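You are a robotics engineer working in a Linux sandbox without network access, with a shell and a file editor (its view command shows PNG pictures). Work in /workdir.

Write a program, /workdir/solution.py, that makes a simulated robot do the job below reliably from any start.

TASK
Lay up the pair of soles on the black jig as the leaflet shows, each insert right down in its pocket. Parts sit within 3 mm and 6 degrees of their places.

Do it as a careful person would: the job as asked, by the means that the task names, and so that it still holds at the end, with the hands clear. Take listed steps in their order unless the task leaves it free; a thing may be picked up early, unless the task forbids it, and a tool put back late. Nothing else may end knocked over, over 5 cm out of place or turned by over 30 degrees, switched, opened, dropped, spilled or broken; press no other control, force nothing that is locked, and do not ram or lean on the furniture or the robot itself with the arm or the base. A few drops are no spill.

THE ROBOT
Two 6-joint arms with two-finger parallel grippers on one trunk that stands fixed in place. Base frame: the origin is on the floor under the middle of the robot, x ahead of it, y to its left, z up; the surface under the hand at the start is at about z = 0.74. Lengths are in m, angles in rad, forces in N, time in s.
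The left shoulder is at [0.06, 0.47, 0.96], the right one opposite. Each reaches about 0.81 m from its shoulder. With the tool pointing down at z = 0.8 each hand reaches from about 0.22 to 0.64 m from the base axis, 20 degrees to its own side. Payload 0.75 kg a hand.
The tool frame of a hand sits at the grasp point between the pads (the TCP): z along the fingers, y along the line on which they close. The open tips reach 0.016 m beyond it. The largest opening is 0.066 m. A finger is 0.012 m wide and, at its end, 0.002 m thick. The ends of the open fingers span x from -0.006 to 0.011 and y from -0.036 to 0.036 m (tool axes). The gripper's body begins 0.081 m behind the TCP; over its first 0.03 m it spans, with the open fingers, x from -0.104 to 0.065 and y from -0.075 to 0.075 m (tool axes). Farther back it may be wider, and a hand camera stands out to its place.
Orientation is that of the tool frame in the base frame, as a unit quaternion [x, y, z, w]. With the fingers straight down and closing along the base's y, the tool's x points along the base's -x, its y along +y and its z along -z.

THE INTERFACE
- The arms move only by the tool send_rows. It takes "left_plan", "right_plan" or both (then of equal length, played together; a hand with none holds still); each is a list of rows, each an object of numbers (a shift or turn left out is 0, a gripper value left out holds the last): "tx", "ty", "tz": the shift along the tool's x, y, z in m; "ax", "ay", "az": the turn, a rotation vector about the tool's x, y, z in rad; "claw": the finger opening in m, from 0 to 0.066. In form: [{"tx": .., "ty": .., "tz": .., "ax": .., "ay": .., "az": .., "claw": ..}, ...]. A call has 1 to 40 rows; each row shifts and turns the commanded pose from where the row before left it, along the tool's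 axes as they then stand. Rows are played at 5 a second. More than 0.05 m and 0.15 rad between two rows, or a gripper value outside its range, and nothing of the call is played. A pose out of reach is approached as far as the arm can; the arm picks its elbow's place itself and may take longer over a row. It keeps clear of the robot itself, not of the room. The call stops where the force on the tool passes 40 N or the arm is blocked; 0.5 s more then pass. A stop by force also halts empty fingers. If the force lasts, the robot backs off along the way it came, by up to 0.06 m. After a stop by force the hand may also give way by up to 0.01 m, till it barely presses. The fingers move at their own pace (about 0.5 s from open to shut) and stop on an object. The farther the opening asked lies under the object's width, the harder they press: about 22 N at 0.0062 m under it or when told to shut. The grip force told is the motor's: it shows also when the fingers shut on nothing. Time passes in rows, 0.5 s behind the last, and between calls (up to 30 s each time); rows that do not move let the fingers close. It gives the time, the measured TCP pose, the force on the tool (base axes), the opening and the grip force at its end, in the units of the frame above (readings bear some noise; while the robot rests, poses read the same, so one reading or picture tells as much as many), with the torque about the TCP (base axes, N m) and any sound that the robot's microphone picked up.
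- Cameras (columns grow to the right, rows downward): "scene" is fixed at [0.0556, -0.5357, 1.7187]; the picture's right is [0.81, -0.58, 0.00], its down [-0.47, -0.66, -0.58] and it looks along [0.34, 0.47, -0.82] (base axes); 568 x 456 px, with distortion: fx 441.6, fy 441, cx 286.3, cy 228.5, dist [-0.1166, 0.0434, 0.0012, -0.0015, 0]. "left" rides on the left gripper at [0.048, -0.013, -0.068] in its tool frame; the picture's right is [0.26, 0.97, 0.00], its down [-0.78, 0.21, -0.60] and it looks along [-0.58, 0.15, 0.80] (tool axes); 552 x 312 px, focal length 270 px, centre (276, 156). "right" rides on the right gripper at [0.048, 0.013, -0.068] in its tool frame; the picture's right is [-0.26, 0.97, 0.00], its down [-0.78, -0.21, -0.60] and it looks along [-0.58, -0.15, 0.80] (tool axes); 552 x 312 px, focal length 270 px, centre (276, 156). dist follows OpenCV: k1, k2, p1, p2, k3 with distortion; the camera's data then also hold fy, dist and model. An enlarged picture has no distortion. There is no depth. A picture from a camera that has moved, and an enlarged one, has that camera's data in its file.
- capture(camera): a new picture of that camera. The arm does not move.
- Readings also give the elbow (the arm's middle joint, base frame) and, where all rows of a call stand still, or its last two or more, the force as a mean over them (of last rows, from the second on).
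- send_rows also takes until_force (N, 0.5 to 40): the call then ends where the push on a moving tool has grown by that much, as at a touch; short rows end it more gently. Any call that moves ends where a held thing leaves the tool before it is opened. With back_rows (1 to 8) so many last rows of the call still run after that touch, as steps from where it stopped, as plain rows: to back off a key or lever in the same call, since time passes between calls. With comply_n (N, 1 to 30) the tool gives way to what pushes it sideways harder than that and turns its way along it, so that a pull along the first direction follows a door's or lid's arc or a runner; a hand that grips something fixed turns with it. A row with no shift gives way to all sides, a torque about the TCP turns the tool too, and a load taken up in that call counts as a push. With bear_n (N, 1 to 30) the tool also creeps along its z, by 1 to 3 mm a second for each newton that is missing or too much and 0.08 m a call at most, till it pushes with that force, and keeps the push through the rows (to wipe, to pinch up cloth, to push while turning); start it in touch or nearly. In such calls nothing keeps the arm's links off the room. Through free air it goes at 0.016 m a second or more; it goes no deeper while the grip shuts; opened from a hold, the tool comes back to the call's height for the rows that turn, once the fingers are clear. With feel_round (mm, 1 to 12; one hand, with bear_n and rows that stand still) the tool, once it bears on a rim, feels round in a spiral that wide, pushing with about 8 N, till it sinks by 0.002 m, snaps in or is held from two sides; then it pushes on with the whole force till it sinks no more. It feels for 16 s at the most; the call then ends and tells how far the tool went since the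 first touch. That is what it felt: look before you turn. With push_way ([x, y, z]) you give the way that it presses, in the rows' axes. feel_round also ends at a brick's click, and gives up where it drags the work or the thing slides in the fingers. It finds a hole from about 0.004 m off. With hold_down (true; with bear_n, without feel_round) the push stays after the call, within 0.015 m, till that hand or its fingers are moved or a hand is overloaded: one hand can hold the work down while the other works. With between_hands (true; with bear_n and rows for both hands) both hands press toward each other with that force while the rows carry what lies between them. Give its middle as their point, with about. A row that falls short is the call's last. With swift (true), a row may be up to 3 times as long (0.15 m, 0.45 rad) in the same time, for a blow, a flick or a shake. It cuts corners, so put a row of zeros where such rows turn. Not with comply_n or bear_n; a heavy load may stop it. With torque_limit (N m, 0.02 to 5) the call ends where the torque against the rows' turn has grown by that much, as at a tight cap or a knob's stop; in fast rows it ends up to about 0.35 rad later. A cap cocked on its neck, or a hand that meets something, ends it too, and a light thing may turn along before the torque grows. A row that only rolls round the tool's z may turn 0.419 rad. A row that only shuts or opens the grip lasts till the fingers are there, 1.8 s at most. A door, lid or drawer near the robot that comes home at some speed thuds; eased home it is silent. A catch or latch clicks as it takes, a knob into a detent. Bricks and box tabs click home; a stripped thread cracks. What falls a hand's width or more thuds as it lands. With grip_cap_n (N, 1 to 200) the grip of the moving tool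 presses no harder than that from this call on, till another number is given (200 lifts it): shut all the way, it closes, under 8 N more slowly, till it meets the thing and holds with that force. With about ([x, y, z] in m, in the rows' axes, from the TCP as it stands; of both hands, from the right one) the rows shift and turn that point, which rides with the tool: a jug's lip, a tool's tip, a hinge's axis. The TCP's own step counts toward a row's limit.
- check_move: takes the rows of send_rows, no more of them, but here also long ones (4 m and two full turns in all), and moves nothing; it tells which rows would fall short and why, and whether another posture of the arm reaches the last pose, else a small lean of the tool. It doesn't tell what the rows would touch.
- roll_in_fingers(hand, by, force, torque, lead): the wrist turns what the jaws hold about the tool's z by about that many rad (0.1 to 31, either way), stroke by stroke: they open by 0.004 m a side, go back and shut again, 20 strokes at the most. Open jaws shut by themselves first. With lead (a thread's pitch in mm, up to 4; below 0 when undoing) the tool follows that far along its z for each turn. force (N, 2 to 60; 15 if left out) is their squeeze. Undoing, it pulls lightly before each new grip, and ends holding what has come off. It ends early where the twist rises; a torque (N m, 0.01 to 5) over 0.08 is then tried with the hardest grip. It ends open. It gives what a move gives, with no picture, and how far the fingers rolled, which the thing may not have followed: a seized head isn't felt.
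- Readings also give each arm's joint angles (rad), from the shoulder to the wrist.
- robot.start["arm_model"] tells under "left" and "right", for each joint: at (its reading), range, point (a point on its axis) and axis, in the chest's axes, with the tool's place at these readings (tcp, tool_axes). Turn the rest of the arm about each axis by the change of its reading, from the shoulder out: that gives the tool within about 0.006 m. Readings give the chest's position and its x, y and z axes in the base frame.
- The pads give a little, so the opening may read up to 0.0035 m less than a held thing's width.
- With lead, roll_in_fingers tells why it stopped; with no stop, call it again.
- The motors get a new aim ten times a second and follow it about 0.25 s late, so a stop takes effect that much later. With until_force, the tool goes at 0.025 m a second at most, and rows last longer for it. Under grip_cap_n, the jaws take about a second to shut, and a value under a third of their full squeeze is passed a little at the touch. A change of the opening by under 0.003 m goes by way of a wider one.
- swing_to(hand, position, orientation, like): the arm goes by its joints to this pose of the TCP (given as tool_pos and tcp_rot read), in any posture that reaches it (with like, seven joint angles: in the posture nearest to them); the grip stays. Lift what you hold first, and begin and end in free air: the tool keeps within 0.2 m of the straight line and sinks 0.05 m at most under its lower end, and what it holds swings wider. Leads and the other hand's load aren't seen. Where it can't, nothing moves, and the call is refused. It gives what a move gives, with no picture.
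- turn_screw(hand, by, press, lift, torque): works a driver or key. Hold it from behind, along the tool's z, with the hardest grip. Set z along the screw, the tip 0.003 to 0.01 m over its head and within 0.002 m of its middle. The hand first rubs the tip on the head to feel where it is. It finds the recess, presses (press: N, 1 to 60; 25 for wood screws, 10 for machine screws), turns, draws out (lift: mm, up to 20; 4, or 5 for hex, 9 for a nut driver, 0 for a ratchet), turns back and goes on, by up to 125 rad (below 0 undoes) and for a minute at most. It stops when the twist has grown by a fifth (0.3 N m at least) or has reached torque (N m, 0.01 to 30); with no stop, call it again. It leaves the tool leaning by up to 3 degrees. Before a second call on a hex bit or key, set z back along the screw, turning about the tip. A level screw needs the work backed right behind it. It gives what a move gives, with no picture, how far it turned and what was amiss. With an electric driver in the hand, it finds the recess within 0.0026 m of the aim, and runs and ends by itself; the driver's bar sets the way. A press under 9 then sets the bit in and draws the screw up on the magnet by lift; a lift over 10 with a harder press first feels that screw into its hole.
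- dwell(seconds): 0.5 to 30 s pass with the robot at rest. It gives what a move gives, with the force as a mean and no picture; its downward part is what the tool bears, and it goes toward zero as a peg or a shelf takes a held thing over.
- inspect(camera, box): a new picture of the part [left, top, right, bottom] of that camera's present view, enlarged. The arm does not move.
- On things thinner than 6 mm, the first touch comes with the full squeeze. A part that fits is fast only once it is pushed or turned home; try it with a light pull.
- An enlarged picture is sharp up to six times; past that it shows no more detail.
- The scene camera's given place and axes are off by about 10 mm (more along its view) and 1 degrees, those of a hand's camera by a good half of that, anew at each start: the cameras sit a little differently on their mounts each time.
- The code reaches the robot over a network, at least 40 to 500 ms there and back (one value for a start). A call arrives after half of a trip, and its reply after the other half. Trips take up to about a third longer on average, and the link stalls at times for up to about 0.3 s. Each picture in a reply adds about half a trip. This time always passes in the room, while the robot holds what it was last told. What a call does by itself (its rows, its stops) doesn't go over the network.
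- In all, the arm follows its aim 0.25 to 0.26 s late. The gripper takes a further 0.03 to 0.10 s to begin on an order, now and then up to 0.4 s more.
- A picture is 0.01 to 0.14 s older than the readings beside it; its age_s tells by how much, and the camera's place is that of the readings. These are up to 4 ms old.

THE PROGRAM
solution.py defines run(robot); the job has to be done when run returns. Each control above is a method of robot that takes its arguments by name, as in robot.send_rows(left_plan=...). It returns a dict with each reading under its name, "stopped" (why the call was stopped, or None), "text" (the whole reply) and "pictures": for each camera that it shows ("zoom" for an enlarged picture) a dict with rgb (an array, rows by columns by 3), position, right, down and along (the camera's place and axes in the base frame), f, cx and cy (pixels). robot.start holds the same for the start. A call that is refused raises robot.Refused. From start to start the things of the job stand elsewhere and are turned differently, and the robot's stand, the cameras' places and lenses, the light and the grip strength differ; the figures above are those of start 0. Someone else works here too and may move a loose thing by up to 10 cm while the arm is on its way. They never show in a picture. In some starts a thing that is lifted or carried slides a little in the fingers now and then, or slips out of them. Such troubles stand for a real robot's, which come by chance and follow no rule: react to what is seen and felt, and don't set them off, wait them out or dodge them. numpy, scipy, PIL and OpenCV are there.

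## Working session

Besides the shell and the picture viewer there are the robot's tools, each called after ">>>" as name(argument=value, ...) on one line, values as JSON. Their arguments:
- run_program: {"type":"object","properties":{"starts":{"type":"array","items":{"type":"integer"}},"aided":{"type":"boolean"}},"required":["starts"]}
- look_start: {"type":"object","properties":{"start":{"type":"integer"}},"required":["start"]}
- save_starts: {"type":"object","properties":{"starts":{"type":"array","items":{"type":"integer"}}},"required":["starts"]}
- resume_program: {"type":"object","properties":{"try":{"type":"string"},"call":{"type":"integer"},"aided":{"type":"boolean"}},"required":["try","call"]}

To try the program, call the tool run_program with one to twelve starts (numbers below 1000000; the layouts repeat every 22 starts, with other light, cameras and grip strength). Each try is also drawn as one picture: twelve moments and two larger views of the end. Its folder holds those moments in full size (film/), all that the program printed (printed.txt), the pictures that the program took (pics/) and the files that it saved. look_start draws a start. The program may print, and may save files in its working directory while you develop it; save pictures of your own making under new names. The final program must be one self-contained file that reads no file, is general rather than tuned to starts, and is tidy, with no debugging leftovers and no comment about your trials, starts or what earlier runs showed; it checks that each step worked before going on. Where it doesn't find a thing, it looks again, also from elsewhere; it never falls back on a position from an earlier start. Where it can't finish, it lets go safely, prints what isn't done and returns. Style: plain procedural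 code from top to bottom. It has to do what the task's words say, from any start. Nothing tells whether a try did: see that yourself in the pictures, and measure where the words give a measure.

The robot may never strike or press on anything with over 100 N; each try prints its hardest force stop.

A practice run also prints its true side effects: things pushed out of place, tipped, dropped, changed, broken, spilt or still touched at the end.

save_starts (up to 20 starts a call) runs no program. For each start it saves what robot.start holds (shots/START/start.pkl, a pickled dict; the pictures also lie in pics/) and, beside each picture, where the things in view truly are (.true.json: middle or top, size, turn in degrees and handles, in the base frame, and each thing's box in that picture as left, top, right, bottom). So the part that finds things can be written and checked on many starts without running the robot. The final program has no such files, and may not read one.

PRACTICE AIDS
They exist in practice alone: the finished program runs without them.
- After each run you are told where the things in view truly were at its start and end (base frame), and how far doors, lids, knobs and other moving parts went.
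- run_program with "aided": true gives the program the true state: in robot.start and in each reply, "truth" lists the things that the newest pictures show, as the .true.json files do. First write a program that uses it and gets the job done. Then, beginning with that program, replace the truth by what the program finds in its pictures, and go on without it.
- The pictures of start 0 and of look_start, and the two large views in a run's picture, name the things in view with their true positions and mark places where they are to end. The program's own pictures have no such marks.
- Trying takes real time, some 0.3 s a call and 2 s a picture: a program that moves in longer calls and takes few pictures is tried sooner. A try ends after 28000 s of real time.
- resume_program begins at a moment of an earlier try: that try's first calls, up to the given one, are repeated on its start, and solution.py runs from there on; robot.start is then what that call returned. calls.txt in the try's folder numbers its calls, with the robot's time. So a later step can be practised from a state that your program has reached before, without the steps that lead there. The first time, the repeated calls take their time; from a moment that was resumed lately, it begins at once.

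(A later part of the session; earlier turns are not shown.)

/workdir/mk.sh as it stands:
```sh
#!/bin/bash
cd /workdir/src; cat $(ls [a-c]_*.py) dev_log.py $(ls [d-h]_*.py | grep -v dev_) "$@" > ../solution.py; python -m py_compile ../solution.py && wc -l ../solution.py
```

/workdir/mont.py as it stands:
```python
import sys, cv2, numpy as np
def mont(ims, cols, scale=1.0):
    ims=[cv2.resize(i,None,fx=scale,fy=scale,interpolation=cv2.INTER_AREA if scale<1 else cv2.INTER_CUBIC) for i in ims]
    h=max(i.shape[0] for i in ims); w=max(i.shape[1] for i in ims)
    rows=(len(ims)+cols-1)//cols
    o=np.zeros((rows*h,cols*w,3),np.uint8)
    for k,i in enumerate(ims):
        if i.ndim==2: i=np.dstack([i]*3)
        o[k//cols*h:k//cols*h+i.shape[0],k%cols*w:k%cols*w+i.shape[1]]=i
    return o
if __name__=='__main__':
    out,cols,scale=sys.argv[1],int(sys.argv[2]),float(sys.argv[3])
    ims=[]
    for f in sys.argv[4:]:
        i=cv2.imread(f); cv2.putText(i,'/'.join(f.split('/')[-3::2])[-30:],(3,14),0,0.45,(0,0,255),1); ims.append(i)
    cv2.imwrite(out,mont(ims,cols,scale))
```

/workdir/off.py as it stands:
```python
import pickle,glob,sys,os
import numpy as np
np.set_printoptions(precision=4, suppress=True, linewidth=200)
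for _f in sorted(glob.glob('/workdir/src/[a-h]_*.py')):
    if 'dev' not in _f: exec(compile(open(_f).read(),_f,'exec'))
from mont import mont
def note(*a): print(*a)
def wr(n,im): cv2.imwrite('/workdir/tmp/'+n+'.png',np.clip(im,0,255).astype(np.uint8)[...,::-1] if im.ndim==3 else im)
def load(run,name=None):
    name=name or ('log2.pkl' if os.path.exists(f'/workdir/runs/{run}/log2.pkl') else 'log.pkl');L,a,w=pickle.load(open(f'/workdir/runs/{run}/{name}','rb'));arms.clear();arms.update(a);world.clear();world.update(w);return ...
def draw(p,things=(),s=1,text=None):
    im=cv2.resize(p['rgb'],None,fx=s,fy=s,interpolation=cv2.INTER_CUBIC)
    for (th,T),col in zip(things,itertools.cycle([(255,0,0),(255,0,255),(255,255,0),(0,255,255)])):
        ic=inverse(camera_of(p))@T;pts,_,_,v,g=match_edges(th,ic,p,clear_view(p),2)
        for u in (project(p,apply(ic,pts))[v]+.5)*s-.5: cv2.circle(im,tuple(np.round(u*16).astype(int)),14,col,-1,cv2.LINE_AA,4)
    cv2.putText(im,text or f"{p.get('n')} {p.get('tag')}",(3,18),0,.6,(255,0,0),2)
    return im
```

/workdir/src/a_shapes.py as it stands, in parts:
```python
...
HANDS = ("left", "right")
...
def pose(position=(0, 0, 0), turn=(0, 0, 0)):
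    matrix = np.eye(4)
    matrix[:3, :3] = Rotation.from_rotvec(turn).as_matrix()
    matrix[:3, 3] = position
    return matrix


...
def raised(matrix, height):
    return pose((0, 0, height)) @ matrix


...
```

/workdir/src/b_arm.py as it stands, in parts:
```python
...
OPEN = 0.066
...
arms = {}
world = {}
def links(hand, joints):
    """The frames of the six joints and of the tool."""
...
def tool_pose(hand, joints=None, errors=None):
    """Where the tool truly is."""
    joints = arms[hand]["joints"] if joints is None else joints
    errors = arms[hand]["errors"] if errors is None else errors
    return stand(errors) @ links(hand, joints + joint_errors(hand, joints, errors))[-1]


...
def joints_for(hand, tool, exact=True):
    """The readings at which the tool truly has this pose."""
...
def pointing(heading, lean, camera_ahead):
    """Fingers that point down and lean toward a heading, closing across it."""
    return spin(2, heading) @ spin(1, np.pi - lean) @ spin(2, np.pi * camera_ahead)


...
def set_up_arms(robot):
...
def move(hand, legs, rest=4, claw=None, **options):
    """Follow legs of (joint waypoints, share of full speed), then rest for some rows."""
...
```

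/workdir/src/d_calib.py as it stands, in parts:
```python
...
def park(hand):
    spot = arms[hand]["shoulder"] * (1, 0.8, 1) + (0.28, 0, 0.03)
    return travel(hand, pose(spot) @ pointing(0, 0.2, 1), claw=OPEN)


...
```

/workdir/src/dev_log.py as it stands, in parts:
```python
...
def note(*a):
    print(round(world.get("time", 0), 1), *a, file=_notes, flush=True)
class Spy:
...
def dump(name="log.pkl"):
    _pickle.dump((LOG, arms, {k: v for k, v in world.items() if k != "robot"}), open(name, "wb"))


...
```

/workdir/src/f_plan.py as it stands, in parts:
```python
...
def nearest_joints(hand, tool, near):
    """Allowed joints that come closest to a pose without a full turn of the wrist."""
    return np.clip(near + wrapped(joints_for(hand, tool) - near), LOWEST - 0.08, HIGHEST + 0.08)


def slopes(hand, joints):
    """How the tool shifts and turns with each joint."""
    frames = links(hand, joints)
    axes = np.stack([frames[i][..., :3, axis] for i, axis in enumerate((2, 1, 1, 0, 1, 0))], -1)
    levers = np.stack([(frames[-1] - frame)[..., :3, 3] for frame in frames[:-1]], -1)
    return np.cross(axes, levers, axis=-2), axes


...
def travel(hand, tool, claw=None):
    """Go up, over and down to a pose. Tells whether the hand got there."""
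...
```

>>> run_program(starts=[0], aided=true)

```text
start 0: the program ran to its end; ended at 186 s after 94 calls; force stops 0; side effects: none; picture: runs/014_start0/film.png
truly, at the start (base frame, m): left-foot outsole middle [0.561, 0.161, 0.749], turned -1.0 degrees; left-foot midsole middle [0.531, -0.276, 0.752], turned -165.0 degrees; heel cushion middle [0.321, 0.274, 0.746], turned -67.0 degrees; arch shank middle [0.49, -0.068, 0.755], turned 89.0 degrees; forefoot pad middle [0.372, -0.249, 0.744], turned -166.0 degrees; right-foot outsole middle [0.518, 0.391, 0.749], turned -86.0 degrees; right-foot midsole middle [0.571, -0.419, 0.752], turned 7.0 degrees; heel cushion middle [0.359, 0.118, 0.746], turned 68.0 degrees; arch shank middle [0.272, 0.129, 0.743], turned 101.0 degrees; forefoot pad middle [0.282, -0.259, 0.744], turned -33.0 degrees; shank rest middle [0.298, 0.01, 0.745], turned -90.0 degrees
truly, at the end (base frame, m): left-foot outsole middle [0.561, 0.161, 0.749], turned -1.0 degrees; left-foot midsole middle [0.531, -0.276, 0.752], turned -165.0 degrees; heel cushion middle [0.321, 0.274, 0.746], turned -67.0 degrees; arch shank middle [0.473, 0.007, 0.755], turned 89.0 degrees; forefoot pad middle [0.372, -0.249, 0.744], turned -166.0 degrees; right-foot outsole middle [0.518, 0.391, 0.749], turned -86.0 degrees; right-foot midsole middle [0.571, -0.419, 0.752], turned 7.0 degrees; heel cushion middle [0.359, 0.118, 0.746], turned 68.0 degrees; arch shank middle [0.272, 0.129, 0.743], turned 101.0 degrees; forefoot pad middle [0.282, -0.259, 0.744], turned -33.0 degrees; shank rest middle [0.298, -0.11, 0.745], turned -90.0 degrees; shank rest middle [0.298, 0.01, 0.745], turned -90.0 degrees
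```

```bash
cd /workdir && cat runs/014_start0/notes.txt | cut -d' ' -f2- | cut -c1-170
```

```text
left 0.45 0.01 0.42 goal [-0.9799 -0.4675  0.8269  0.412   1.0077  1.9752] natural [  0.      15.2313   5.5444   5.1114 -19.0585  -9.7227]
    35 [ 9.9  2.8 20.7] over [ 3.5  5.1 -8.9 -0.4 -4.6 -0.4] lag [-2.5  4.6 -3.   3.6 12.1  5.5]
    20 [ 8.8 -0.5 10.8] over [ -6.6   0.2 -12.2  -3.    8.5   2.4] lag [4.  4.5 9.3 6.6 3.6 3.1]
    11 [ 1.5 -0.5  2.5] over [  1.6   4.4 -10.6   3.8  -8.2   0.6] lag [ 2.5  0.1 19.9  2.8 11.8  2.5]
     5 [-0.7  0.1  0.2] over [ 0.3 -3.4  5.6 -1.3  3.4  0.8] lag [ 2.1  3.4 14.2  4.1  8.3  1.7]
     0 [-1.1 -0.3 -0.4] over [ 1.  -0.6  1.8 -3.   0.4 -4.2] lag [ 1.1  4.  12.4  7.   8.   5.9]
    -5 [-0.4 -0.1 -0.5] over [ 1.1 -2.3  7.1  3.7  7.4  3.1] lag [0.1 6.3 5.3 3.3 0.5 2.8]
   -10 [-1.5  1.5 -3.2] over [ 0.7  5.2 -0.8 -2.3 -7.7 -3.2] lag [-0.6  1.1  6.1  5.7  8.2  6. ]
left 0.51 0.01 0.52 goal [-0.9193 -0.3366  0.5988  0.4794  1.0288  2.0297] natural [  0.      14.5271   5.4942   5.4213 -17.7897 -10.6663]
    35 [ 9.   4.8 22.8] over [  5.7  11.6 -27.1  -0.8 -24.   -6.7] lag [  0.3 -19.   38.3   8.8  28.4  14.7]
    20 [ 5.2  2.4 11.7] over [ -2.4 -17.9  22.7   4.7  20.8  13.6] lag [ 2.8 -1.1 15.6  4.1  7.6  1.1]
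    11 [ 0.2  2.2 -1.5] over [-0.5  4.7 -0.4 -0.9 -6.3 -3.5] lag [ 3.2 -5.9 16.   5.  14.   4.6]
     5 [ 1.3 -1.2  1.5] over [-2.1 -1.9 -0.8 -4.3  8.1 -2.4] lag [ 5.3 -4.  16.7  9.2  5.9  7. ]
     0 [-0.6 -0.2  0.6] over [ 1.8 -1.7  1.9  3.3 -1.   0.9] lag [ 3.5 -2.4 14.8  5.9  6.8  6.1]
    -5 [-1.5  1.2 -2. ] over [  2.    4.   -2.5   1.8 -11.   -3.7] lag [ 1.5 -6.4 17.4  4.1 17.8  9.8]
   -10 [-0.4 -2.4  3.3] over [ 2.4 -4.4 -1.2 -0.8  2.6  1.5] lag [-0.9 -1.9 18.5  4.9 15.2  8.3]
not allowed left [-0.6066 -0.1309  0.     -0.4267  1.4021 -2.1699]
left 0.4 -0.11 0.52 goal [-1.0648 -0.3596  0.6446  0.1168  0.7751  2.9147] natural [  0.      14.8247   5.1503   2.3059 -19.8417  -3.2596]
    35 [12.6  1.  27.7] over [  3.1   4.2 -19.9  -0.2 -12.5   2.9] lag [ -1.  -39.9  25.    2.1  20.6   0.6]
    20 [ 7.7 -1.3 29.1] over [ -2.9 -37.2  12.7  -0.3  13.9  -4. ] lag [ 1.9 -2.7 12.3  2.4  6.8  4.6]
    11 [3.  0.2 5.7] over [-1.5 -6.2  2.   4.5  3.2  0.9] lag [ 3.4  3.6 10.3 -2.1  3.6  3.7]
     5 [0.7 1.1 0.2] over [-2.  -3.   4.9 -1.3  1.4  0.7] lag [ 5.4  6.5  5.4 -0.8  2.2  2.9]
     0 [-2.4  2.  -5.9] over [  1.8   7.8  -1.2  -0.7 -11.8   1.4] lag [ 3.6 -1.3  6.6 -0.1 13.9  1.5]
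    -5 [-0.7 -2.1  1.2] over [ 3.1  0.2 -1.9  4.   5.6  0.5] lag [ 0.5 -1.5  8.4 -4.1  8.3  1. ]
   -10 [-1.3 -1.3  1.9] over [ 2.4 -2.5 -0.9 -1.  -0.9 -0.6] lag [-1.9  1.   9.4 -3.   9.2  1.6]
left 0.33 0.27 0.42 goal [-0.6812 -1.2369  2.2634  0.5158  0.1496  2.4648] natural [   0.       35.8063    5.2763  108.0138  -36.8334 -109.5343]
    35 [11.7 -0.2 17.3] over [ -0.1 -10.6  -2.6 -22.5  -2.3 -21.7] lag [ 1.  12.   6.2 43.3  5.1 40.6]
    20 [6.4 0.3 4.2] over [-4.8  3.9 -3.9  1.2  5.2 -0. ] lag [ 5.8  8.  10.1 42.1 -0.1 40.6]
    11 [0.1 0.4 1.3] over [ 4.  -3.1  3.6 25.  -0.9 24.9] lag [ 1.9 11.1  6.5 17.1  0.8 15.7]
     5 [0.4 0.2 0. ] over [ 1.6  0.6 -0.4 26.4 -1.6 28.7] lag [  0.3  10.5   6.9  -9.3   2.4 -13. ]
     0 [-1.  -1.5  0.3] over [  2.2  -0.6  -3.5 -56.5  -4.9 -59.3] lag [-1.9 11.1 10.4 47.3  7.3 46.3]
    -5 [-0.2  0.9 -1. ] over [ -5.2   2.    2.8 -18.5  14.9 -24.3] lag [ 3.3  9.1  7.6 65.7 -7.6 70.6]
   -10 [-0.7  5.8 -1.6] over [-2.6 -0.1  4.1 34.8  4.4 35.4] lag [  6.    9.2   3.5  30.9 -12.1  35.3]
left 0.56 0.3 0.42 goal [-0.4758 -0.6592  1.2022  0.4963  0.9603  1.591 ] natural [  0.      17.7896   4.366    7.1817 -19.5206 -12.7041]
    35 [ 6.   7.5 18.2] over [  2.5   3.4  -5.2  -0.7 -11.4  -2. ] lag [-3.4 -3.7  3.5 15.9  9.2 12.3]
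    20 [6.  3.1 9.8] over [-4.  -5.2 -3.3  2.1  6.9 10.6] lag [ 0.6  1.5  6.8 13.8  2.3  1.7]
    11 [2.3 1.1 2.1] over [-1.9 -1.3  1.3  4.1  7.6  2.5] lag [ 2.5  2.8  5.5  9.7 -5.3 -0.8]
     5 [-0.3  0.6  1.8] over [-1.6 -5.1  2.1 -3.5 -1.5 -8.9] lag [ 4.1  7.9  3.4 13.2 -3.7  8.2]
     0 [-1.   0.6 -1.8] over [-1.1  2.5  0.8 -3.9 -1.4 -7.3] lag [ 5.1  5.4  2.6 17.1 -2.4 15.5]
    -5 [-0.8  0.4 -0.6] over [ 1.   0.6  1.6  2.7 -2.3  5.3] lag [ 4.1  4.7  1.  14.4 -0.1 10.2]
   -10 [-1.2  0.2 -1.6] over [ 1.4  4.4 -2.5 -0.2 -7.4  0.2] lag [ 2.7  0.4  3.5 14.7  7.3  9.9]
right 0.45 -0.11 0.42 goal [ 0.8622 -0.7296  1.3383 -0.4782  0.738  -1.9584] natural [  0.      18.9008   4.1839 -11.3186 -20.5556  15.4429]
    35 [-5.2 15.2 20.5] over [ 2.9 -2.5  0.7  2.6  8.   3.5] lag [-2.1  7.3 -1.9  4.4  2.4  2.2]
    20 [-2.3  9.5  9.2] over [ -5.7   0.3 -11.9  -3.1  -4.9  -4.6] lag [ 3.6  7.  10.   7.5  7.3  6.8]
    11 [-0.4  1.2 -0.5] over [-0.5  4.4 -0.2  3.9  2.1  3.7] lag [ 4.1  2.6 10.2  3.7  5.3  3.1]
     5 [-0.4  0.1  1.3] over [-1.4 -3.8  3.1  3.6  0.7 -0.2] lag [5.6 6.5 7.1 0.1 4.5 3.3]
     0 [-0.4 -1.5 -1.2] over [ 1.6  2.7 -2.6 -6.2 -8.7 -1.3] lag [ 4.   3.8  9.7  6.2 13.2  4.6]
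    -5 [1.7 0.  2. ] over [ 2.9 -4.4  2.1  2.2  6.9 -2.4] lag [1.1 8.2 7.6 4.  6.3 7. ]
   -10 [ 0.8 -0.4 -0.9] over [2.6 0.6 2.9 0.7 8.1 0. ] lag [-1.5  7.5  4.7  3.4 -1.8  7. ]
right 0.51 -0.11 0.52 goal [ 0.7984 -0.6307  1.1818 -0.5679  0.723  -1.9677] natural [  0.      18.1874   3.3355 -12.7532 -18.2183  17.1458]
    35 [-6.2 15.5 23.1] over [-0.3 -2.6 -5.   2.1 -8.3 -3. ] lag [-1.6  8.2 -7.3  4.7  6.2  3. ]
    20 [-1.8 10.5 11.1] over [-4.9 -3.8 -7.5 -3.8  5.1  3.3] lag [ 3.3 12.   0.1  8.5  1.2 -0.3]
    11 [0.8 1.2 0.5] over [ 0.4  4.9 -4.   6.2 -0.1 -1. ] lag [2.8 7.1 4.1 2.3 1.3 0.6]
     5 [-0.5  0.  -0.4] over [-1.5  2.2 -3.8 -0.9 -7.4  2.9] lag [ 4.3  4.9  7.9  3.1  8.7 -2.3]
     0 [-0.2  1.   1.7] over [-0.  -2.6 -2.4 -8.7 -1.6 -7.2] lag [ 4.3  7.5 10.3 11.8 10.4  5. ]
    -5 [ 0.1 -0.7 -1.2] over [ 2.9  0.7  1.7 -6.9  3.9 -8.3] lag [ 1.5  6.8  8.6 18.7  6.5 13.3]
   -10 [ 1.2 -1.8 -1.6] over [2.9 1.7 4.5 9.7 6.6 4.7] lag [-1.4  5.1  4.1  9.  -0.2  8.6]
right 0.58 -0.11 0.52 goal [ 0.4649 -0.3183  0.5622  0.5129  1.1307  1.8602] natural [  0.      14.2757   5.8126   4.5195 -17.5255 -10.8086]
    35 [-4.1 10.2 23.6] over [  5.4   6.  -17.5   8.5 -16.9  -1.1] lag [ -2.2  -5.3  15.5 -10.9  15.1   2.2]
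    20 [-1.   6.2  8.7] over [-4.7 -3.  -0.4 -4.6  7.6  3.6] lag [ 2.6 -2.3 15.9 -6.4  7.5 -1.4]
    11 [-0.8  0.2  1.6] over [ 0.  -3.4  6.  -2.6  1.2  0.2] lag [ 2.6  1.1  9.9 -3.8  6.3 -1.6]
     5 [-2.1 -0.6 -3.1] over [-1.6  0.   8.3 -3.6  0.6 -5.8] lag [ 4.2  1.1  1.6 -0.2  5.7  4.2]
     0 [-0.7 -0.3 -0.9] over [ 0.5 -0.4  4.   2.3  0.4  1.6] lag [ 3.7  1.5 -2.5 -2.5  5.3  2.6]
    -5 [-0.3 -0.3  1.3] over [ 0.9 -1.3 -1.5  1.3 -5.7  0.1] lag [ 2.7  2.8 -0.9 -3.8 11.   2.5]
   -10 [ 0.   0.  -1.5] over [  0.2   8.9 -13.5  -1.8 -10.   -4.7] lag [ 2.5 -6.2 12.6 -2.  21.   7.3]
right 0.4 0.009999999999999995 0.52 goal [ 0.9655 -0.6702  1.2593 -0.0728  0.4636 -3.0195] natural [  0.      18.7772   3.2418  -3.0537 -21.9631   3.433 ]
    35 [-9.5 12.9 20.7] over [ 3.  -2.   6.5  3.3  5.9 -2.4] lag [ -2.4 -23.2   6.6  -3.3   8.5  -4. ]
    20 [-3.9  9.7 23.9] over [ -4.3 -28.4  -1.1  -7.7  -0.4 -14.9] lag [ 1.9  5.2  7.7  4.3  8.9 10.9]
    11 [-1.8  3.2  2.1] over [-3.5  0.3  0.1  1.8  6.1  7. ] lag [5.4 5.  7.6 2.5 2.8 3.9]
     5 [ 1.4 -1.2  0.5] over [ 3.  -2.6  4.5  1.6  5.6  8.2] lag [ 2.4  7.5  3.1  0.9 -2.8 -4.3]
     0 [ 0.7 -2.4 -1.5] over [ 2.9  0.1  3.8  2.3 -1.5 -4.4] lag [-0.5  7.5 -0.7 -1.4 -1.3  0. ]
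    -5 [-0.8 -2.6 -2.9] over [ -0.4   2.6   1.3  10.2 -10.2   5.7] lag [ -0.2   4.9  -2.  -11.6   8.9  -5.6]
   -10 [-1.  1. -0.] over [ -0.4   0.5  -1.  -13.5   0.2  -7. ] lag [ 0.2  4.4 -1.   1.9  8.7  1.3]
right 0.33 -0.27 0.42 goal [ 0.6812 -1.2369  2.2634 -0.5158  0.1496 -2.4648] natural [   0.       35.8063    5.2763 -108.0138  -36.8334  109.5343]
    35 [ 2.5 10.6 21.6] over [  4.9 -28.3   2.6   1.4  -8.6  -5.8] lag [-2.9  6.3  5.5 11.4 -0.4 10.9]
    20 [-0.4  5.4  4.2] over [-4.5 -1.2  3.3  1.8  7.1  2.8] lag [ 1.6  7.5  2.2  9.6 -7.5  8.1]
    11 [-0.3  1.7  1.3] over [-5.3 -0.7 -0.7 16.1 -3.8 21.4] lag [  6.9   8.2   2.9  -6.5  -3.7 -13.3]
     5 [ 0.6 -0.7  0.4] over [ 1.5 -1.4  0.6 12.5 -0.4 14.5] lag [  5.4   9.6   2.4 -19.1  -3.3 -27.7]
     0 [ 0.1 -1.   0.2] over [ 1.7 -1.5 -0.3 -7.6 -4.9 -9.6] lag [  3.7  11.    2.7 -11.5   1.6 -18.2]
    -5 [ 0.3 -0.5 -0.3] over [  1.3   1.3  -1.6  -8.3   4.9 -14.2] lag [ 2.3  9.7  4.2 -3.2 -3.4 -4. ]
   -10 [ 0.  -4.3 -0.9] over [ 2.9 -0.1 -0.1  0.9  5.4 -0.5] lag [-0.6  9.9  4.3 -4.  -8.8 -3.5]
right 0.56 -0.3 0.42 goal [ 0.4758 -0.6592  1.2022 -0.4963  0.9603 -1.591 ] natural [  0.      17.7896   4.366   -7.1817 -19.5206  12.7041]
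    35 [-1.5 14.  18.9] over [  3.7   1.3  -3.1   2.4 -10.3  -0.6] lag [-3.1  8.  -8.3 12.8  4.3  5.8]
    20 [ 3.  10.3  9.1] over [ -4.1  -0.6 -10.   -1.3   7.8  -3. ] lag [ 1.   8.5  1.6 14.1 -3.5  8.8]
    11 [-0.4  1.6  0.1] over [-0.   4.  -3.5 -3.8 -3.6  1. ] lag [ 1.   4.5  5.1 17.9  0.1  7.9]
     5 [0.3 0.3 0.6] over [-0.6  2.5 -7.4 -2.  -8.6 -3.3] lag [ 1.5  2.  12.4 19.9  8.7 11.1]
     0 [ 0.3 -0.4  0.3] over [ 1.2  1.  -3.6 -2.3 -4.1 -3.8] lag [ 0.3  1.  16.  22.2 12.8 14.9]
    -5 [ 0.5 -1.6  0.2] over [ 2.1 -4.9 10.6  8.9 12.3  9.7] lag [-1.7  5.8  5.4 13.3  0.5  5.2]
   -10 [-1.3 -2.1 -1.5] over [ 1.8 -2.1 10.4  4.5  5.7 -0.7] lag [-3.6  7.9 -5.   8.8 -5.2  5.9]
```

```bash
cd /workdir && cat src/x2.py; ls runs/012_start0 runs/011_start0 runs/010_start0; sed -n 1,70p runs/011_start0/notes.txt | cut -c1-150
```

```text
def slopes(hand, joints, point):
    frames = links(hand, joints)
    axes = np.stack([frames[i][..., :3, a] for i, a in enumerate((2, 1, 1, 0, 1, 0))], axis=-2)
    levers = point[..., None, :] - np.stack([f[..., :3, 3] for f in frames[:6]], axis=-2)
    return np.swapaxes(np.concatenate([np.cross(axes, levers), axes], axis=-1), -1, -2)

def run(robot):
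    set_up_arms(Spy(robot))
    hand = "right"; arm = arms[hand]
    rng = np.random.default_rng(0)
    np.set_printoptions(formatter={'float': lambda x: f'{x:6.1f}'})
    for xy, lean in (((0.48, 0.01), 0.58), ((0.45, -0.11), 0.4)):
      for pump, slack in ((0, 0), (1, 0), (1, 0.004), (2, 0.004)):
        goal = pose((xy[0] + rng.normal() * 0.003, xy[1], 0.8)) @ pointing(0, lean, 1)
        move(hand, [([joints_for(hand, raised(goal, 0.06)) + rng.normal(size=6) * 0.05], 1), ([joints_for(hand, raised(goal, 0.06))], 1), ([joints_for(hand, raised(goal, 0.025))], 0.3)], rest=3)
        def miss():
            now = tool_pose(hand)
            return np.r_[goal[:3, 3] - now[:3, 3], Rotation.from_matrix(goal[:3, :3] @ now[:3, :3].T).as_rotvec()]
        note("pump", pump, slack, xy, miss() * 1000)
        for h in (0.012, 0.006):
            move(hand, [([joints_for(hand, raised(goal, h)) + arm["aim"] - arm["joints"]], 0.2)], rest=2)
            note("coarse", miss() * 1000)
        way = np.zeros(6)
        for i in range(7):
            J = slopes(hand, arm["joints"], tool_pose(hand)[:3, 3]); use = [1, 3, 4, 5]; e = miss()
            step = np.zeros(6); step[use] = np.linalg.solve(J[[0, 1, 2, 5]][:, use], e[[0, 1, 2, 5]])
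            left = e - J[:, 1] * e[2] / J[2, 1]
            note("fine", left[[0, 1]] * 1000, left[3:] * 1000, f"z {e[2]*1000:.1f}", step[use] * 1000)
            if i == 6: break
            step[1] = max(0, step[1] + 0.003 / J[2, 1]) * 0.7
            big = np.abs(step) > 0.0012; big[1] = False
            step[3:] *= big[3:]
            step += big * (np.sign(step) != way) * np.sign(step) * slack * np.where(way == 0, 0.5, 1)
            way = np.where(big, np.sign(step), way)
            aim = arm["aim"] + step
            up = aim - (0, 0.006, 0, 0, 0, 0)
            move(hand, [([w], 1) for w in [up, aim] * pump] or [([aim], 1)], rest=2)
        move(hand, [([arm["aim"] + (0, e[2] / J[2, 1] + 0.002, 0, 0, 0, 0)], 0.04)], rest=2)
        e = miss(); left = e - J[:, 1] * e[2] / J[2, 1]
        note("push", left[[0, 1]] * 1000, left[3:] * 1000, f"z {e[2]*1000:.1f}")
runs/010_start0:
D.pkl
calls.txt
film
film.png
notes.txt
pics
printed.txt
solution.py

runs/011_start0:
D.pkl
calls.txt
film
film.png
notes.txt
pics
printed.txt
solution.py

runs/012_start0:
calls.txt
film
film.png
notes.txt
pics
printed.txt
solution.py
```

```bash
cd /workdir && cat > src/x4.py <<'E'


def run(robot):
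    robot = Spy(robot)
    set_up_arms(robot)
    for hand in HANDS: park(hand)
    DATA = []
    hand = "right"; arm = arms[hand]
    rng = np.random.default_rng(1)
    tool = pose((0.47, -0.11, 0.81)) @ pointing(0, 0.42, 1)
    for stepsize, count in ((0.004, 20), (0.004, 20), (0.0004, 30), (0.01, 9)):
        travel(hand, raised(tool, 0.13), OPEN)
        move(hand, [([joints_for(hand, raised(tool, 0.1))], 0.3)], rest=3)
        for i in range(count):
            move(hand, [([joints_for(hand, raised(tool, 0.1 - stepsize * (i + 1)))], 0.3)], rest=7)
            r = world["reply"]
            DATA.append((stepsize, arm["aim"], arm["joints"], r[hand + "_ft_force"], r[hand + "_torque"], r[hand + "_joint angles"]))
    note(r["text"])
    _pickle.dump((DATA, arms), open("D.pkl", "wb"))
E
./mk.sh x4.py
```

```text
1291 ../solution.py
```

>>> run_program(starts=[0], aided=true)

```text
start 0: the program ran to its end; ended at 203 s after 89 calls; force stops 0; side effects: none; picture: runs/015_start0/film.png
truly, at the start (base frame, m): left-foot outsole middle [0.561, 0.161, 0.749], turned -1.0 degrees; left-foot midsole middle [0.531, -0.276, 0.752], turned -165.0 degrees; heel cushion middle [0.321, 0.274, 0.746], turned -67.0 degrees; arch shank middle [0.49, -0.068, 0.755], turned 89.0 degrees; forefoot pad middle [0.372, -0.249, 0.744], turned -166.0 degrees; right-foot outsole middle [0.518, 0.391, 0.749], turned -86.0 degrees; right-foot midsole middle [0.571, -0.419, 0.752], turned 7.0 degrees; heel cushion middle [0.359, 0.118, 0.746], turned 68.0 degrees; arch shank middle [0.272, 0.129, 0.743], turned 101.0 degrees; forefoot pad middle [0.282, -0.259, 0.744], turned -33.0 degrees; shank rest middle [0.298, 0.01, 0.745], turned -90.0 degrees
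truly, at the end (base frame, m): left-foot outsole middle [0.561, 0.161, 0.749], turned -1.0 degrees; left-foot midsole middle [0.531, -0.276, 0.752], turned -165.0 degrees; heel cushion middle [0.321, 0.274, 0.746], turned -67.0 degrees; arch shank middle [0.49, -0.068, 0.755], turned 89.0 degrees; forefoot pad middle [0.372, -0.249, 0.744], turned -166.0 degrees; right-foot outsole middle [0.518, 0.391, 0.749], turned -86.0 degrees; right-foot midsole middle [0.571, -0.419, 0.752], turned 7.0 degrees; heel cushion middle [0.359, 0.118, 0.746], turned 68.0 degrees; arch shank middle [0.272, 0.129, 0.743], turned 101.0 degrees; forefoot pad middle [0.282, -0.259, 0.744], turned -33.0 degrees; shank rest middle [0.298, 0.01, 0.745], turned -90.0 degrees; leaflet middle [0.802, 0.003, 0.873], turned -87.0 degrees
```

```bash
cd /workdir && cat runs/015_start0/notes.txt | cut -c1-200| tail -22; cat > t10.py <<'E'
from off import *
D,a=pickle.load(open('runs/015_start0/D.pkl','rb'));arms.update(a)
np.set_printoptions(formatter={'float':lambda x:f'{x:6.1f}'})
for k,(s,aim,q,F,T,jr) in enumerate(D):
    A,B=slopes('right',q);tau=A.T@F+B.T@T
    ta,tq=links('right',np.array([aim,q]))[-1]
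    if k<32 or 40<=k<62 or k>=70: print(s,(aim-q)*1000,'|',tau*10,'|',(ta-tq)[:3,3]*1000, Rotation.from_matrix(ta[:3,:3]@tq[:3,:3].T).as_rotvec()*1000)
E
python t10.py
```

```text
202.7 time_s: 202.7
left_tool_pos: [0.3394, 0.3761, 0.9895]
left_tcp_rot: [0.995, 0.0, 0.098, 0.003]
left_ft_force: [0.1, -0.5, 0.0]
left_mean force: [0.05, -0.12, 0.13]
left_torque: [0.0, 0.01, 0.02]
left_width: 0.0658
left_grip_force: 0.3
left_joint angles: [0.368, -0.302, 0.0, 2.138, -0.072, 1.117, -2.749]
left_elbow: [0.0294, 0.4841, 1.2649]
right_tool_pos: [0.4725, -0.1081, 0.8227]
right_tcp_rot: [0.978, -0.003, 0.209, -0.005]
right_ft_force: [1.8, 1.7, 4.3]
right_mean force: [1.32, 1.54, 4.56]
right_torque: [-0.21, 0.24, -0.18]
right_width: 0.0659
right_grip_force: 0.1
right_joint angles: [0.829, 0.663, 0.0, 1.449, -0.438, 0.777, -2.032]
right_elbow: [0.2196, -0.2977, 1.1618]
right joints allow a turn about the tool's z of: [5.061, -1.047]
chest position: [0.0, -0.0001, 0.9598]
chest axes: [[1.0, 0.0, 0.0], [0.0, 1.0, 0.0], [0.0, 0.0, 1.0]]
0.004 [  -0.1    4.9    7.9   -6.1   -2.5    3.1] | [  -0.9  -19.6  -15.2   -1.8   -1.3    0.4] | [  -0.6   -2.0   -4.9] [ -10.2    3.0   -0.1]
0.004 [  -0.8    4.4    7.7   -5.8   -2.1    2.2] | [   4.1  -27.0  -21.1   -1.2   -3.7    0.5] | [  -0.4   -2.3   -4.6] [ -10.2    3.0   -0.1]
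0.004 [   0.1    4.8   10.3   -6.9   -4.5    4.5] | [   2.7  -22.7  -16.3   -1.1   -1.6    0.3] | [  -0.9   -2.2   -5.5] [ -10.2    3.0   -0.1]
0.004 [   0.3    7.2    5.8   -6.5   -2.5    3.9] | [   1.4  -22.6  -19.4   -2.0   -3.9    0.4] | [  -0.5   -1.6   -5.4] [ -10.2    3.0   -0.1]
0.004 [   0.1    7.0    0.6   -3.7    0.9    0.9] | [  -1.2  -19.8  -20.0   -2.2   -5.0    0.5] | [  -0.1   -0.9   -3.8] [  -8.2    3.0    0.3]
0.004 [  -0.0    8.3    2.5   -4.9   -1.8    4.5] | [   0.0  -19.2  -11.8   -1.1    0.6    0.3] | [  -0.1   -1.1   -5.0] [  -7.8    3.0   -1.7]
0.004 [  -0.3    6.0    3.7   -4.5   -0.8    3.7] | [  -0.4  -18.6  -10.7   -0.9    1.3    0.6] | [  -0.3   -1.5   -4.2] [  -7.8    3.0   -1.7]
0.004 [   0.3    8.0    1.8   -3.9    2.0    3.5] | [  -3.1  -20.9  -14.6   -2.4   -0.5    0.2] | [  -0.6   -1.4   -4.8] [  -9.8    5.0   -2.1]
0.004 [  -0.3    6.6    6.8   -3.3   -3.6    2.2] | [   0.9  -21.1  -16.8   -1.3   -2.7    0.5] | [  -0.9   -1.7   -5.5] [  -8.2    5.0    0.3]
0.004 [   0.0    6.7    4.4   -6.2   -0.6    3.2] | [   1.9  -20.1  -14.7   -0.8   -1.5    0.8] | [  -0.5   -1.8   -4.7] [ -10.2    3.0   -0.1]
0.004 [   0.9    5.4    5.2   -6.3    0.2    4.0] | [   0.3  -24.4  -18.0   -1.6   -2.0    0.6] | [  -1.0   -1.7   -4.3] [ -10.2    3.0   -0.1]
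0.004 [  -0.1    4.2    7.0   -5.0   -2.4    2.9] | [   1.2  -18.3  -13.6   -0.7   -1.4    0.8] | [  -0.9   -1.9   -4.2] [  -8.2    3.0    0.3]
0.004 [   0.2    4.6    4.8   -4.6   -0.7    2.4] | [   8.2  -18.7  -12.4    0.8   -1.1    0.5] | [  -0.8   -1.6   -3.8] [  -8.2    3.0    0.3]
0.004 [   0.9    5.9    4.8   -6.5    0.2    4.2] | [  -0.6  -16.7   -8.0   -0.9    1.4    0.3] | [  -1.0   -1.7   -4.4] [ -10.2    3.0   -0.1]
0.004 [   1.0    3.1    7.5   -8.1   -1.6    9.8] | [   3.7   -9.3    1.6    1.9    5.8    0.7] | [  -1.1   -1.9   -3.6] [  -7.4    1.1   -3.6]
0.004 [   1.3    4.2    8.3   -6.1   -3.0    5.4] | [   2.7  -20.1  -12.6   -0.1   -0.3    0.6] | [  -1.6   -1.7   -4.5] [  -8.2    3.0    0.3]
0.004 [   0.7    5.5    7.8   -6.3   -4.0    5.3] | [   4.2  -27.4  -21.4   -1.2   -3.9    0.4] | [  -1.3   -1.8   -5.0] [  -8.2    3.0    0.3]
0.004 [   0.6    4.5    8.6   -6.3   -3.8    5.1] | [   5.1  -25.1  -18.7   -1.2   -2.7    0.2] | [  -1.4   -2.0   -4.7] [  -8.2    3.0    0.3]
0.004 [   1.2    5.7    6.4   -6.4   -2.2    7.5] | [  -4.7  -22.7  -15.0   -2.7   -0.1    0.5] | [  -1.4   -1.6   -4.7] [  -7.8    3.0   -1.7]
0.004 [   0.3    7.3    3.6   -2.8   -1.3   -0.1] | [   1.0  -28.7  -18.5   -1.9   -1.2    0.4] | [  -1.1   -1.4   -4.9] [  -8.7    5.0    2.2]
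0.004 [   0.7    3.1    8.0   -4.2    0.8    4.2] | [  -3.1  -19.6  -15.0   -2.4   -1.4    0.5] | [  -1.4   -2.0   -4.2] [  -9.8    5.0   -2.1]
0.004 [   0.4    2.8   10.0   -4.3   -1.2    2.7] | [   2.8  -22.8  -17.1   -1.3   -2.2    0.2] | [  -1.5   -2.2   -4.6] [ -10.2    5.0   -0.1]
0.004 [   0.8    4.5    6.7   -4.1    0.4    2.4] | [   1.3  -20.3  -16.7   -1.1   -2.5    0.8] | [  -1.3   -1.7   -4.5] [ -10.2    5.0   -0.1]
0.004 [   1.0    2.9   11.5   -7.0   -3.5    5.3] | [   0.0  -22.8  -16.8   -1.9   -1.7    0.3] | [  -1.5   -2.2   -4.9] [ -10.2    3.0   -0.1]
0.004 [   1.4    3.0   13.2   -7.7   -5.0    6.7] | [   0.6  -23.5  -15.1   -1.4   -0.4    0.3] | [  -1.8   -2.2   -5.4] [ -10.2    3.0   -0.1]
0.004 [   1.1    3.8    9.7   -6.0   -3.9    7.0] | [  -0.4  -21.4  -14.9   -2.0   -0.7    0.2] | [  -1.4   -1.7   -4.8] [  -7.8    3.0   -1.7]
0.004 [   2.0    4.3   11.0   -8.1   -3.6    9.2] | [  -1.8  -29.1  -20.9   -3.1   -2.4    0.1] | [  -1.8   -1.9   -5.4] [  -9.8    3.0   -2.1]
0.004 [   1.1    3.0    7.1   -5.1   -0.8    5.5] | [   3.3  -19.8  -17.4   -0.7   -3.6    0.6] | [  -1.3   -1.6   -3.7] [  -7.8    3.0   -1.7]
0.004 [   2.1    5.0    5.5   -6.8    1.0    7.2] | [   1.1  -20.8   -8.6   -0.7    2.4    0.2] | [  -1.4   -1.4   -4.2] [  -9.8    3.0   -2.1]
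0.004 [   2.1    5.3    7.6   -7.3   -1.5    6.3] | [  -0.1  -19.9  -15.0   -1.1   -1.5    0.6] | [  -1.6   -1.5   -4.9] [ -10.2    3.0   -0.1]
0.004 [   1.8    4.1    7.5   -6.9   -0.5    5.5] | [   0.4  -20.6  -15.7   -1.4   -1.7    0.4] | [  -1.6   -1.7   -4.3] [ -10.2    3.0   -0.1]
0.004 [   1.7    3.8    7.6   -6.9   -0.3    5.4] | [   5.1  -24.6  -18.4   -1.1   -3.0    0.4] | [  -1.6   -1.8   -4.2] [ -10.2    3.0   -0.1]
0.0004 [   0.9   -0.2   15.6   -5.4   -6.6    2.9] | [   4.4  -23.0  -16.5   -0.3   -1.6    0.6] | [  -1.9   -2.2   -4.6] [  -8.7    3.0    2.2]
0.0004 [   1.8    0.1    8.4   -8.0   -2.0    3.0] | [  -0.5  -20.4  -19.1   -2.2   -4.0    0.5] | [  -1.0   -1.4   -2.4] [  -8.7   -0.9    2.2]
0.0004 [   1.2    0.7    6.6   -5.6    0.1    0.8] | [  -1.8  -17.3  -15.0   -2.0   -2.2    0.4] | [  -1.0   -1.4   -2.3] [  -8.7    1.1    2.2]
0.0004 [   1.3    0.6    7.0   -7.9   -0.9    4.2] | [  -1.6  -17.1  -16.9   -2.2   -3.5    0.5] | [  -0.7   -1.5   -2.2] [  -8.2   -0.9    0.3]
0.0004 [   1.3    0.5    6.8   -7.8   -0.6    4.1] | [   1.0  -15.0  -14.6   -0.3   -3.0    1.0] | [  -0.7   -1.5   -2.1] [  -8.2   -0.9    0.3]
0.0004 [   1.0   -0.5    8.4   -6.7   -3.0    3.8] | [  -4.9  -11.6    6.0   -0.5   11.0    0.1] | [  -0.8   -1.4   -2.1] [  -6.3   -0.9    0.7]
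0.0004 [   1.1    0.2    6.7   -5.7    0.7    2.6] | [  -1.2  -19.9  -17.2   -2.0   -3.0    0.5] | [  -1.0   -1.6   -2.1] [  -8.2    1.1    0.3]
0.0004 [   2.0    0.6    6.0   -7.9    0.3    4.6] | [  -0.3  -18.1  -16.1   -1.8   -2.9    0.2] | [  -0.9   -1.2   -1.9] [  -8.2   -0.9    0.3]
0.0004 [   1.6    0.3    6.4   -6.5   -1.6    3.9] | [   1.4  -17.2  -12.4   -0.5   -0.8    0.5] | [  -0.8   -1.0   -1.9] [  -6.3   -0.9    0.7]
0.0004 [   1.2    0.3    6.1   -5.7    1.2    2.6] | [  -0.1  -17.4  -19.1   -2.2   -5.4    0.4] | [  -1.0   -1.5   -2.0] [  -8.2    1.1    0.3]
0.0004 [   1.9    0.3    6.4   -7.9    0.1    4.5] | [  -4.5  -17.1  -13.7   -2.6   -1.5    0.4] | [  -0.9   -1.3   -1.9] [  -8.2   -0.9    0.3]
0.0004 [   2.1    0.7    5.3   -7.8    0.8    4.5] | [  -4.6   -8.4    6.2    0.0    9.5    0.2] | [  -0.9   -1.1   -1.8] [  -8.2   -0.9    0.3]
0.0004 [   1.7   -0.3    7.5   -6.7   -2.0    4.3] | [  -8.0  -11.6    2.2   -1.9    8.5    0.1] | [  -1.0   -1.1   -1.9] [  -6.3   -0.9    0.7]
0.0004 [   1.5   -1.2    9.4   -6.9   -3.0    4.5] | [   0.1  -10.3    2.1    1.1    7.3    0.7] | [  -1.1   -1.4   -2.0] [  -6.3   -0.9    0.7]
0.0004 [   1.4   -1.3    8.7   -5.7    0.1    1.1] | [  -1.9  -13.8   -3.6   -0.2    4.7    0.9] | [  -1.4   -1.7   -1.9] [  -8.7    1.1    2.2]
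0.0004 [   2.3    0.1    5.5   -7.1    4.0    3.8] | [  -0.4  -14.5  -13.7   -1.1   -2.2    0.3] | [  -1.4   -1.5   -1.7] [ -10.2    1.1   -0.1]
0.0004 [   1.8   -0.5    6.1   -5.4    1.8    0.8] | [  -2.3  -17.5  -13.9   -1.7   -1.5    0.6] | [  -1.3   -1.3   -1.6] [  -8.7    1.1    2.2]
0.0004 [   2.0    0.2    5.7   -7.1    3.7    3.6] | [  -1.5  -16.7  -15.3   -2.0   -2.8    0.3] | [  -1.3   -1.6   -1.8] [ -10.2    1.1   -0.1]
0.0004 [   1.4   -0.1    5.9   -5.3    1.6    0.4] | [  -1.7  -21.6  -15.3   -2.0   -1.1    0.2] | [  -1.1   -1.4   -1.7] [  -8.7    1.1    2.2]
0.0004 [   2.4   -0.6    6.3   -7.8    1.4    4.8] | [  -1.3  -14.3   -7.3   -0.5    1.7    0.6] | [  -1.2   -1.2   -1.4] [  -8.2   -0.9    0.3]
0.0004 [   2.5   -0.7    6.0   -7.5    1.3    2.5] | [   3.3  -14.8  -15.1    0.1   -3.7    0.8] | [  -1.2   -1.1   -1.3] [  -8.7   -0.9    2.2]
0.0004 [   2.6   -0.6    5.5   -7.7    2.1    4.6] | [   1.5  -11.1    0.5    1.2    5.6    0.2] | [  -1.2   -1.1   -1.2] [  -8.2   -0.9    0.3]
0.01 [   3.3    2.2    4.3   -7.6    3.5    5.3] | [  -5.5  -14.6   -2.6   -1.0    5.6    0.6] | [  -1.5   -0.9   -2.4] [ -10.2    1.1   -0.1]
0.01 [   2.5    1.3    4.6   -5.2    4.9    3.2] | [  -1.0  -25.0  -17.1   -2.0   -1.2    0.6] | [  -1.7   -1.3   -2.2] [ -10.2    3.0   -0.1]
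0.01 [   2.9    0.9    7.3   -5.7    2.7    2.6] | [  -2.0  -24.2  -17.7   -2.3   -1.7    0.5] | [  -2.1   -1.4   -2.7] [ -10.6    3.0    1.8]
0.01 [   3.0   -0.1    7.7   -5.6    3.3    2.6] | [   1.4  -20.6  -14.5   -0.8   -0.8    0.7] | [  -2.3   -1.5   -2.3] [ -10.6    3.0    1.8]
0.01 [   1.9    0.8    6.9   -4.1    1.2    1.1] | [  -1.1  -20.6  -18.5   -2.2   -3.4    0.4] | [  -1.8   -1.4   -2.5] [  -8.7    3.0    2.2]
0.01 [   2.7    2.7    6.5   -6.2    1.9    3.4] | [   1.9  -25.5  -16.4   -1.2   -0.7    0.5] | [  -2.0   -1.4   -3.3] [ -10.6    3.0    1.8]
0.01 [   1.7    1.8    6.9   -2.2    1.2    0.1] | [  -2.1  -26.6  -19.6   -2.6   -2.3    0.7] | [  -2.1   -1.5   -3.1] [  -8.7    5.0    2.2]
0.01 [   3.0   -0.5    9.8   -7.7   -0.7    5.4] | [  -3.4  -17.8  -14.3   -2.1   -1.2    0.6] | [  -2.3   -1.5   -2.4] [  -8.7    1.1    2.2]
0.01 [   3.2   -0.3   10.8   -9.4   -0.2    4.8] | [  -1.3  -23.7  -18.6   -1.9   -2.7    0.8] | [  -2.5   -1.9   -2.7] [ -11.0    1.1    3.8]
```

```bash
cd /workdir && cat > src/x4.py <<'E'


def slant(hand, tool):
    """The level offset, per unit of height, from which a descent turns every joint one way."""
    joints = joints_for(hand, tool)
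    out = np.array((np.cos(joints[0]), np.sin(joints[0]), 0))
    side = np.cross((0, 0, 1), out)
    up, across = (joints_for(hand, pose(0.005 * way) @ tool)[3] - joints[3] for way in (np.array((0, 0, 1)), side))
    return 0.18 * out + 0.3 * side * (1 if up * across > 0 else -1)


def run(robot):
    robot = Spy(robot)
    set_up_arms(robot)
    for hand in HANDS: park(hand)
    np.set_printoptions(formatter={'float':lambda x:f'{x:5.1f}'})
    for hand, side in (("left", 1), ("right", -1)):
        arm = arms[hand]
        for x, y, lean, heading in ((0.45, 0.01, 0.42, 0), (0.51, 0.01, 0.52, 0), (0.40, -0.11, 0.52, -0.9), (0.36, 0.27, 0.3, -0.5), (0.56, 0.3, 0.42, 0.8)):
            y = y if side > 0 else -0.1 - y if abs(y) < 0.2 else -y
            tool = pose((x, y, 0.81)) @ pointing(side * heading, lean, 1)
            way = slant(hand, tool)
            def go(poses, pace=0.2): move(hand, [([nearest_joints(hand, p, arm["aim"]) for p in poses], pace)], rest=2)
            def miss(goal):
                now = tool_pose(hand)
                return goal[:3, 3] - now[:3, 3], Rotation.from_matrix(goal[:3, :3] @ now[:3, :3].T).as_rotvec()
            for method in (0, 1):
                if not travel(hand, raised(tool, 0.08), OPEN): continue
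                note(hand, x, y, lean, "method", method)
                shift, turned = np.zeros(3), tool.copy()
                if method == 0:
                    for i, height in enumerate((0.012, 0.005, 0.002, 0.002)):
                        aim = raised(pose(shift) @ turned, height)
                        go([pose(0.024 * way) @ raised(aim, 0.03), raised(aim, 0.006), aim])
                        e, r = miss(raised(tool, height))
                        note(f"  {height*1000:4.0f}", -e * 1000, -r * 1000)
                        if i < 3: shift += e
                        if i == 0: turned[:3, :3] = Rotation.from_rotvec(r).as_matrix() @ turned[:3, :3]
                else:
                    for i, (height, off) in enumerate(((0.04, 0.034), (0.026, 0.02), (0.014, 0.008), (0.007, 0.002), (0.002, 0))):
                        go([pose(off * way + shift) @ raised(turned, height)])
                        e, r = miss(pose(off * way) @ raised(tool, height))
                        note(f"  {height*1000:4.0f}", -e * 1000, -r * 1000)
                        if 0 < i < 4: shift += e
                        if i == 1: turned[:3, :3] = Rotation.from_rotvec(r).as_matrix() @ turned[:3, :3]
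                for height in (-0.002, -0.008):
                    go([raised(pose(shift) @ turned, height)])
                    e, r = miss(raised(tool, height))
                    note(f"  {height*1000:4.0f}", -e * 1000, -r * 1000)
        park(hand)
E
./mk.sh x4.py
```

```text
1322 ../solution.py
```

>>> run_program(starts=[0,4], aided=true)

```text
start 0: the program ran to its end; ended at 292 s after 154 calls; force stops 0; side effects: none; picture: runs/016_start0/film.png
truly, at the start (base frame, m): left-foot outsole middle [0.561, 0.161, 0.749], turned -1.0 degrees; left-foot midsole middle [0.531, -0.276, 0.752], turned -165.0 degrees; heel cushion middle [0.321, 0.274, 0.746], turned -67.0 degrees; arch shank middle [0.49, -0.068, 0.755], turned 89.0 degrees; forefoot pad middle [0.372, -0.249, 0.744], turned -166.0 degrees; right-foot outsole middle [0.518, 0.391, 0.749], turned -86.0 degrees; right-foot midsole middle [0.571, -0.419, 0.752], turned 7.0 degrees; heel cushion middle [0.359, 0.118, 0.746], turned 68.0 degrees; arch shank middle [0.272, 0.129, 0.743], turned 101.0 degrees; forefoot pad middle [0.282, -0.259, 0.744], turned -33.0 degrees; shank rest middle [0.298, 0.01, 0.745], turned -90.0 degrees
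truly, at the end (base frame, m): left-foot outsole middle [0.561, 0.161, 0.749], turned -1.0 degrees; left-foot midsole middle [0.531, -0.276, 0.752], turned -165.0 degrees; heel cushion middle [0.321, 0.274, 0.746], turned -67.0 degrees; arch shank middle [0.49, -0.068, 0.755], turned 89.0 degrees; forefoot pad middle [0.372, -0.249, 0.744], turned -166.0 degrees; right-foot outsole middle [0.518, 0.391, 0.749], turned -86.0 degrees; right-foot midsole middle [0.571, -0.419, 0.752], turned 7.0 degrees; heel cushion middle [0.359, 0.118, 0.746], turned 68.0 degrees; arch shank middle [0.272, 0.129, 0.743], turned 101.0 degrees; forefoot pad middle [0.282, -0.259, 0.744], turned -33.0 degrees; shank rest middle [0.298, -0.11, 0.745], turned -90.0 degrees; shank rest middle [0.298, 0.01, 0.745], turned -90.0 degrees

start 4: the program ran to its end; ended at 331 s after 154 calls; force stops 0; side effects: none; picture: runs/016_start4/film.png
truly, at the start (base frame, m): left-foot outsole middle [0.543, 0.173, 0.749], turned 0.0 degrees; left-foot midsole middle [0.568, -0.281, 0.752], turned 170.0 degrees; heel cushion middle [0.366, 0.173, 0.746], turned -118.0 degrees; arch shank middle [0.486, -0.093, 0.755], turned 81.0 degrees; forefoot pad middle [0.323, -0.191, 0.744], turned -100.0 degrees; right-foot outsole middle [0.47, 0.378, 0.749], turned 139.0 degrees; right-foot midsole middle [0.507, -0.477, 0.752], turned -78.0 degrees; heel cushion middle [0.309, 0.297, 0.746], turned -125.0 degrees; arch shank middle [0.4, -0.226, 0.743], turned -84.0 degrees; forefoot pad middle [0.333, -0.342, 0.744], turned 17.0 degrees; shank rest middle [0.348, 0.01, 0.745], turned -90.0 degrees; shank rest middle [0.348, -0.11, 0.745], turned -90.0 degrees
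truly, at the end (base frame, m): left-foot outsole middle [0.543, 0.173, 0.749], turned 0.0 degrees; left-foot midsole middle [0.568, -0.281, 0.752], turned 170.0 degrees; heel cushion middle [0.366, 0.173, 0.746], turned -118.0 degrees; arch shank middle [0.486, -0.093, 0.755], turned 81.0 degrees; forefoot pad middle [0.323, -0.191, 0.744], turned -100.0 degrees; right-foot outsole middle [0.47, 0.378, 0.749], turned 139.0 degrees; right-foot midsole middle [0.507, -0.477, 0.752], turned -78.0 degrees; heel cushion middle [0.309, 0.297, 0.746], turned -125.0 degrees; arch shank middle [0.4, -0.226, 0.743], turned -84.0 degrees; forefoot pad middle [0.333, -0.342, 0.744], turned 17.0 degrees; shank rest middle [0.348, -0.11, 0.745], turned -90.0 degrees; shank rest middle [0.348, 0.01, 0.745], turned -90.0 degrees
```

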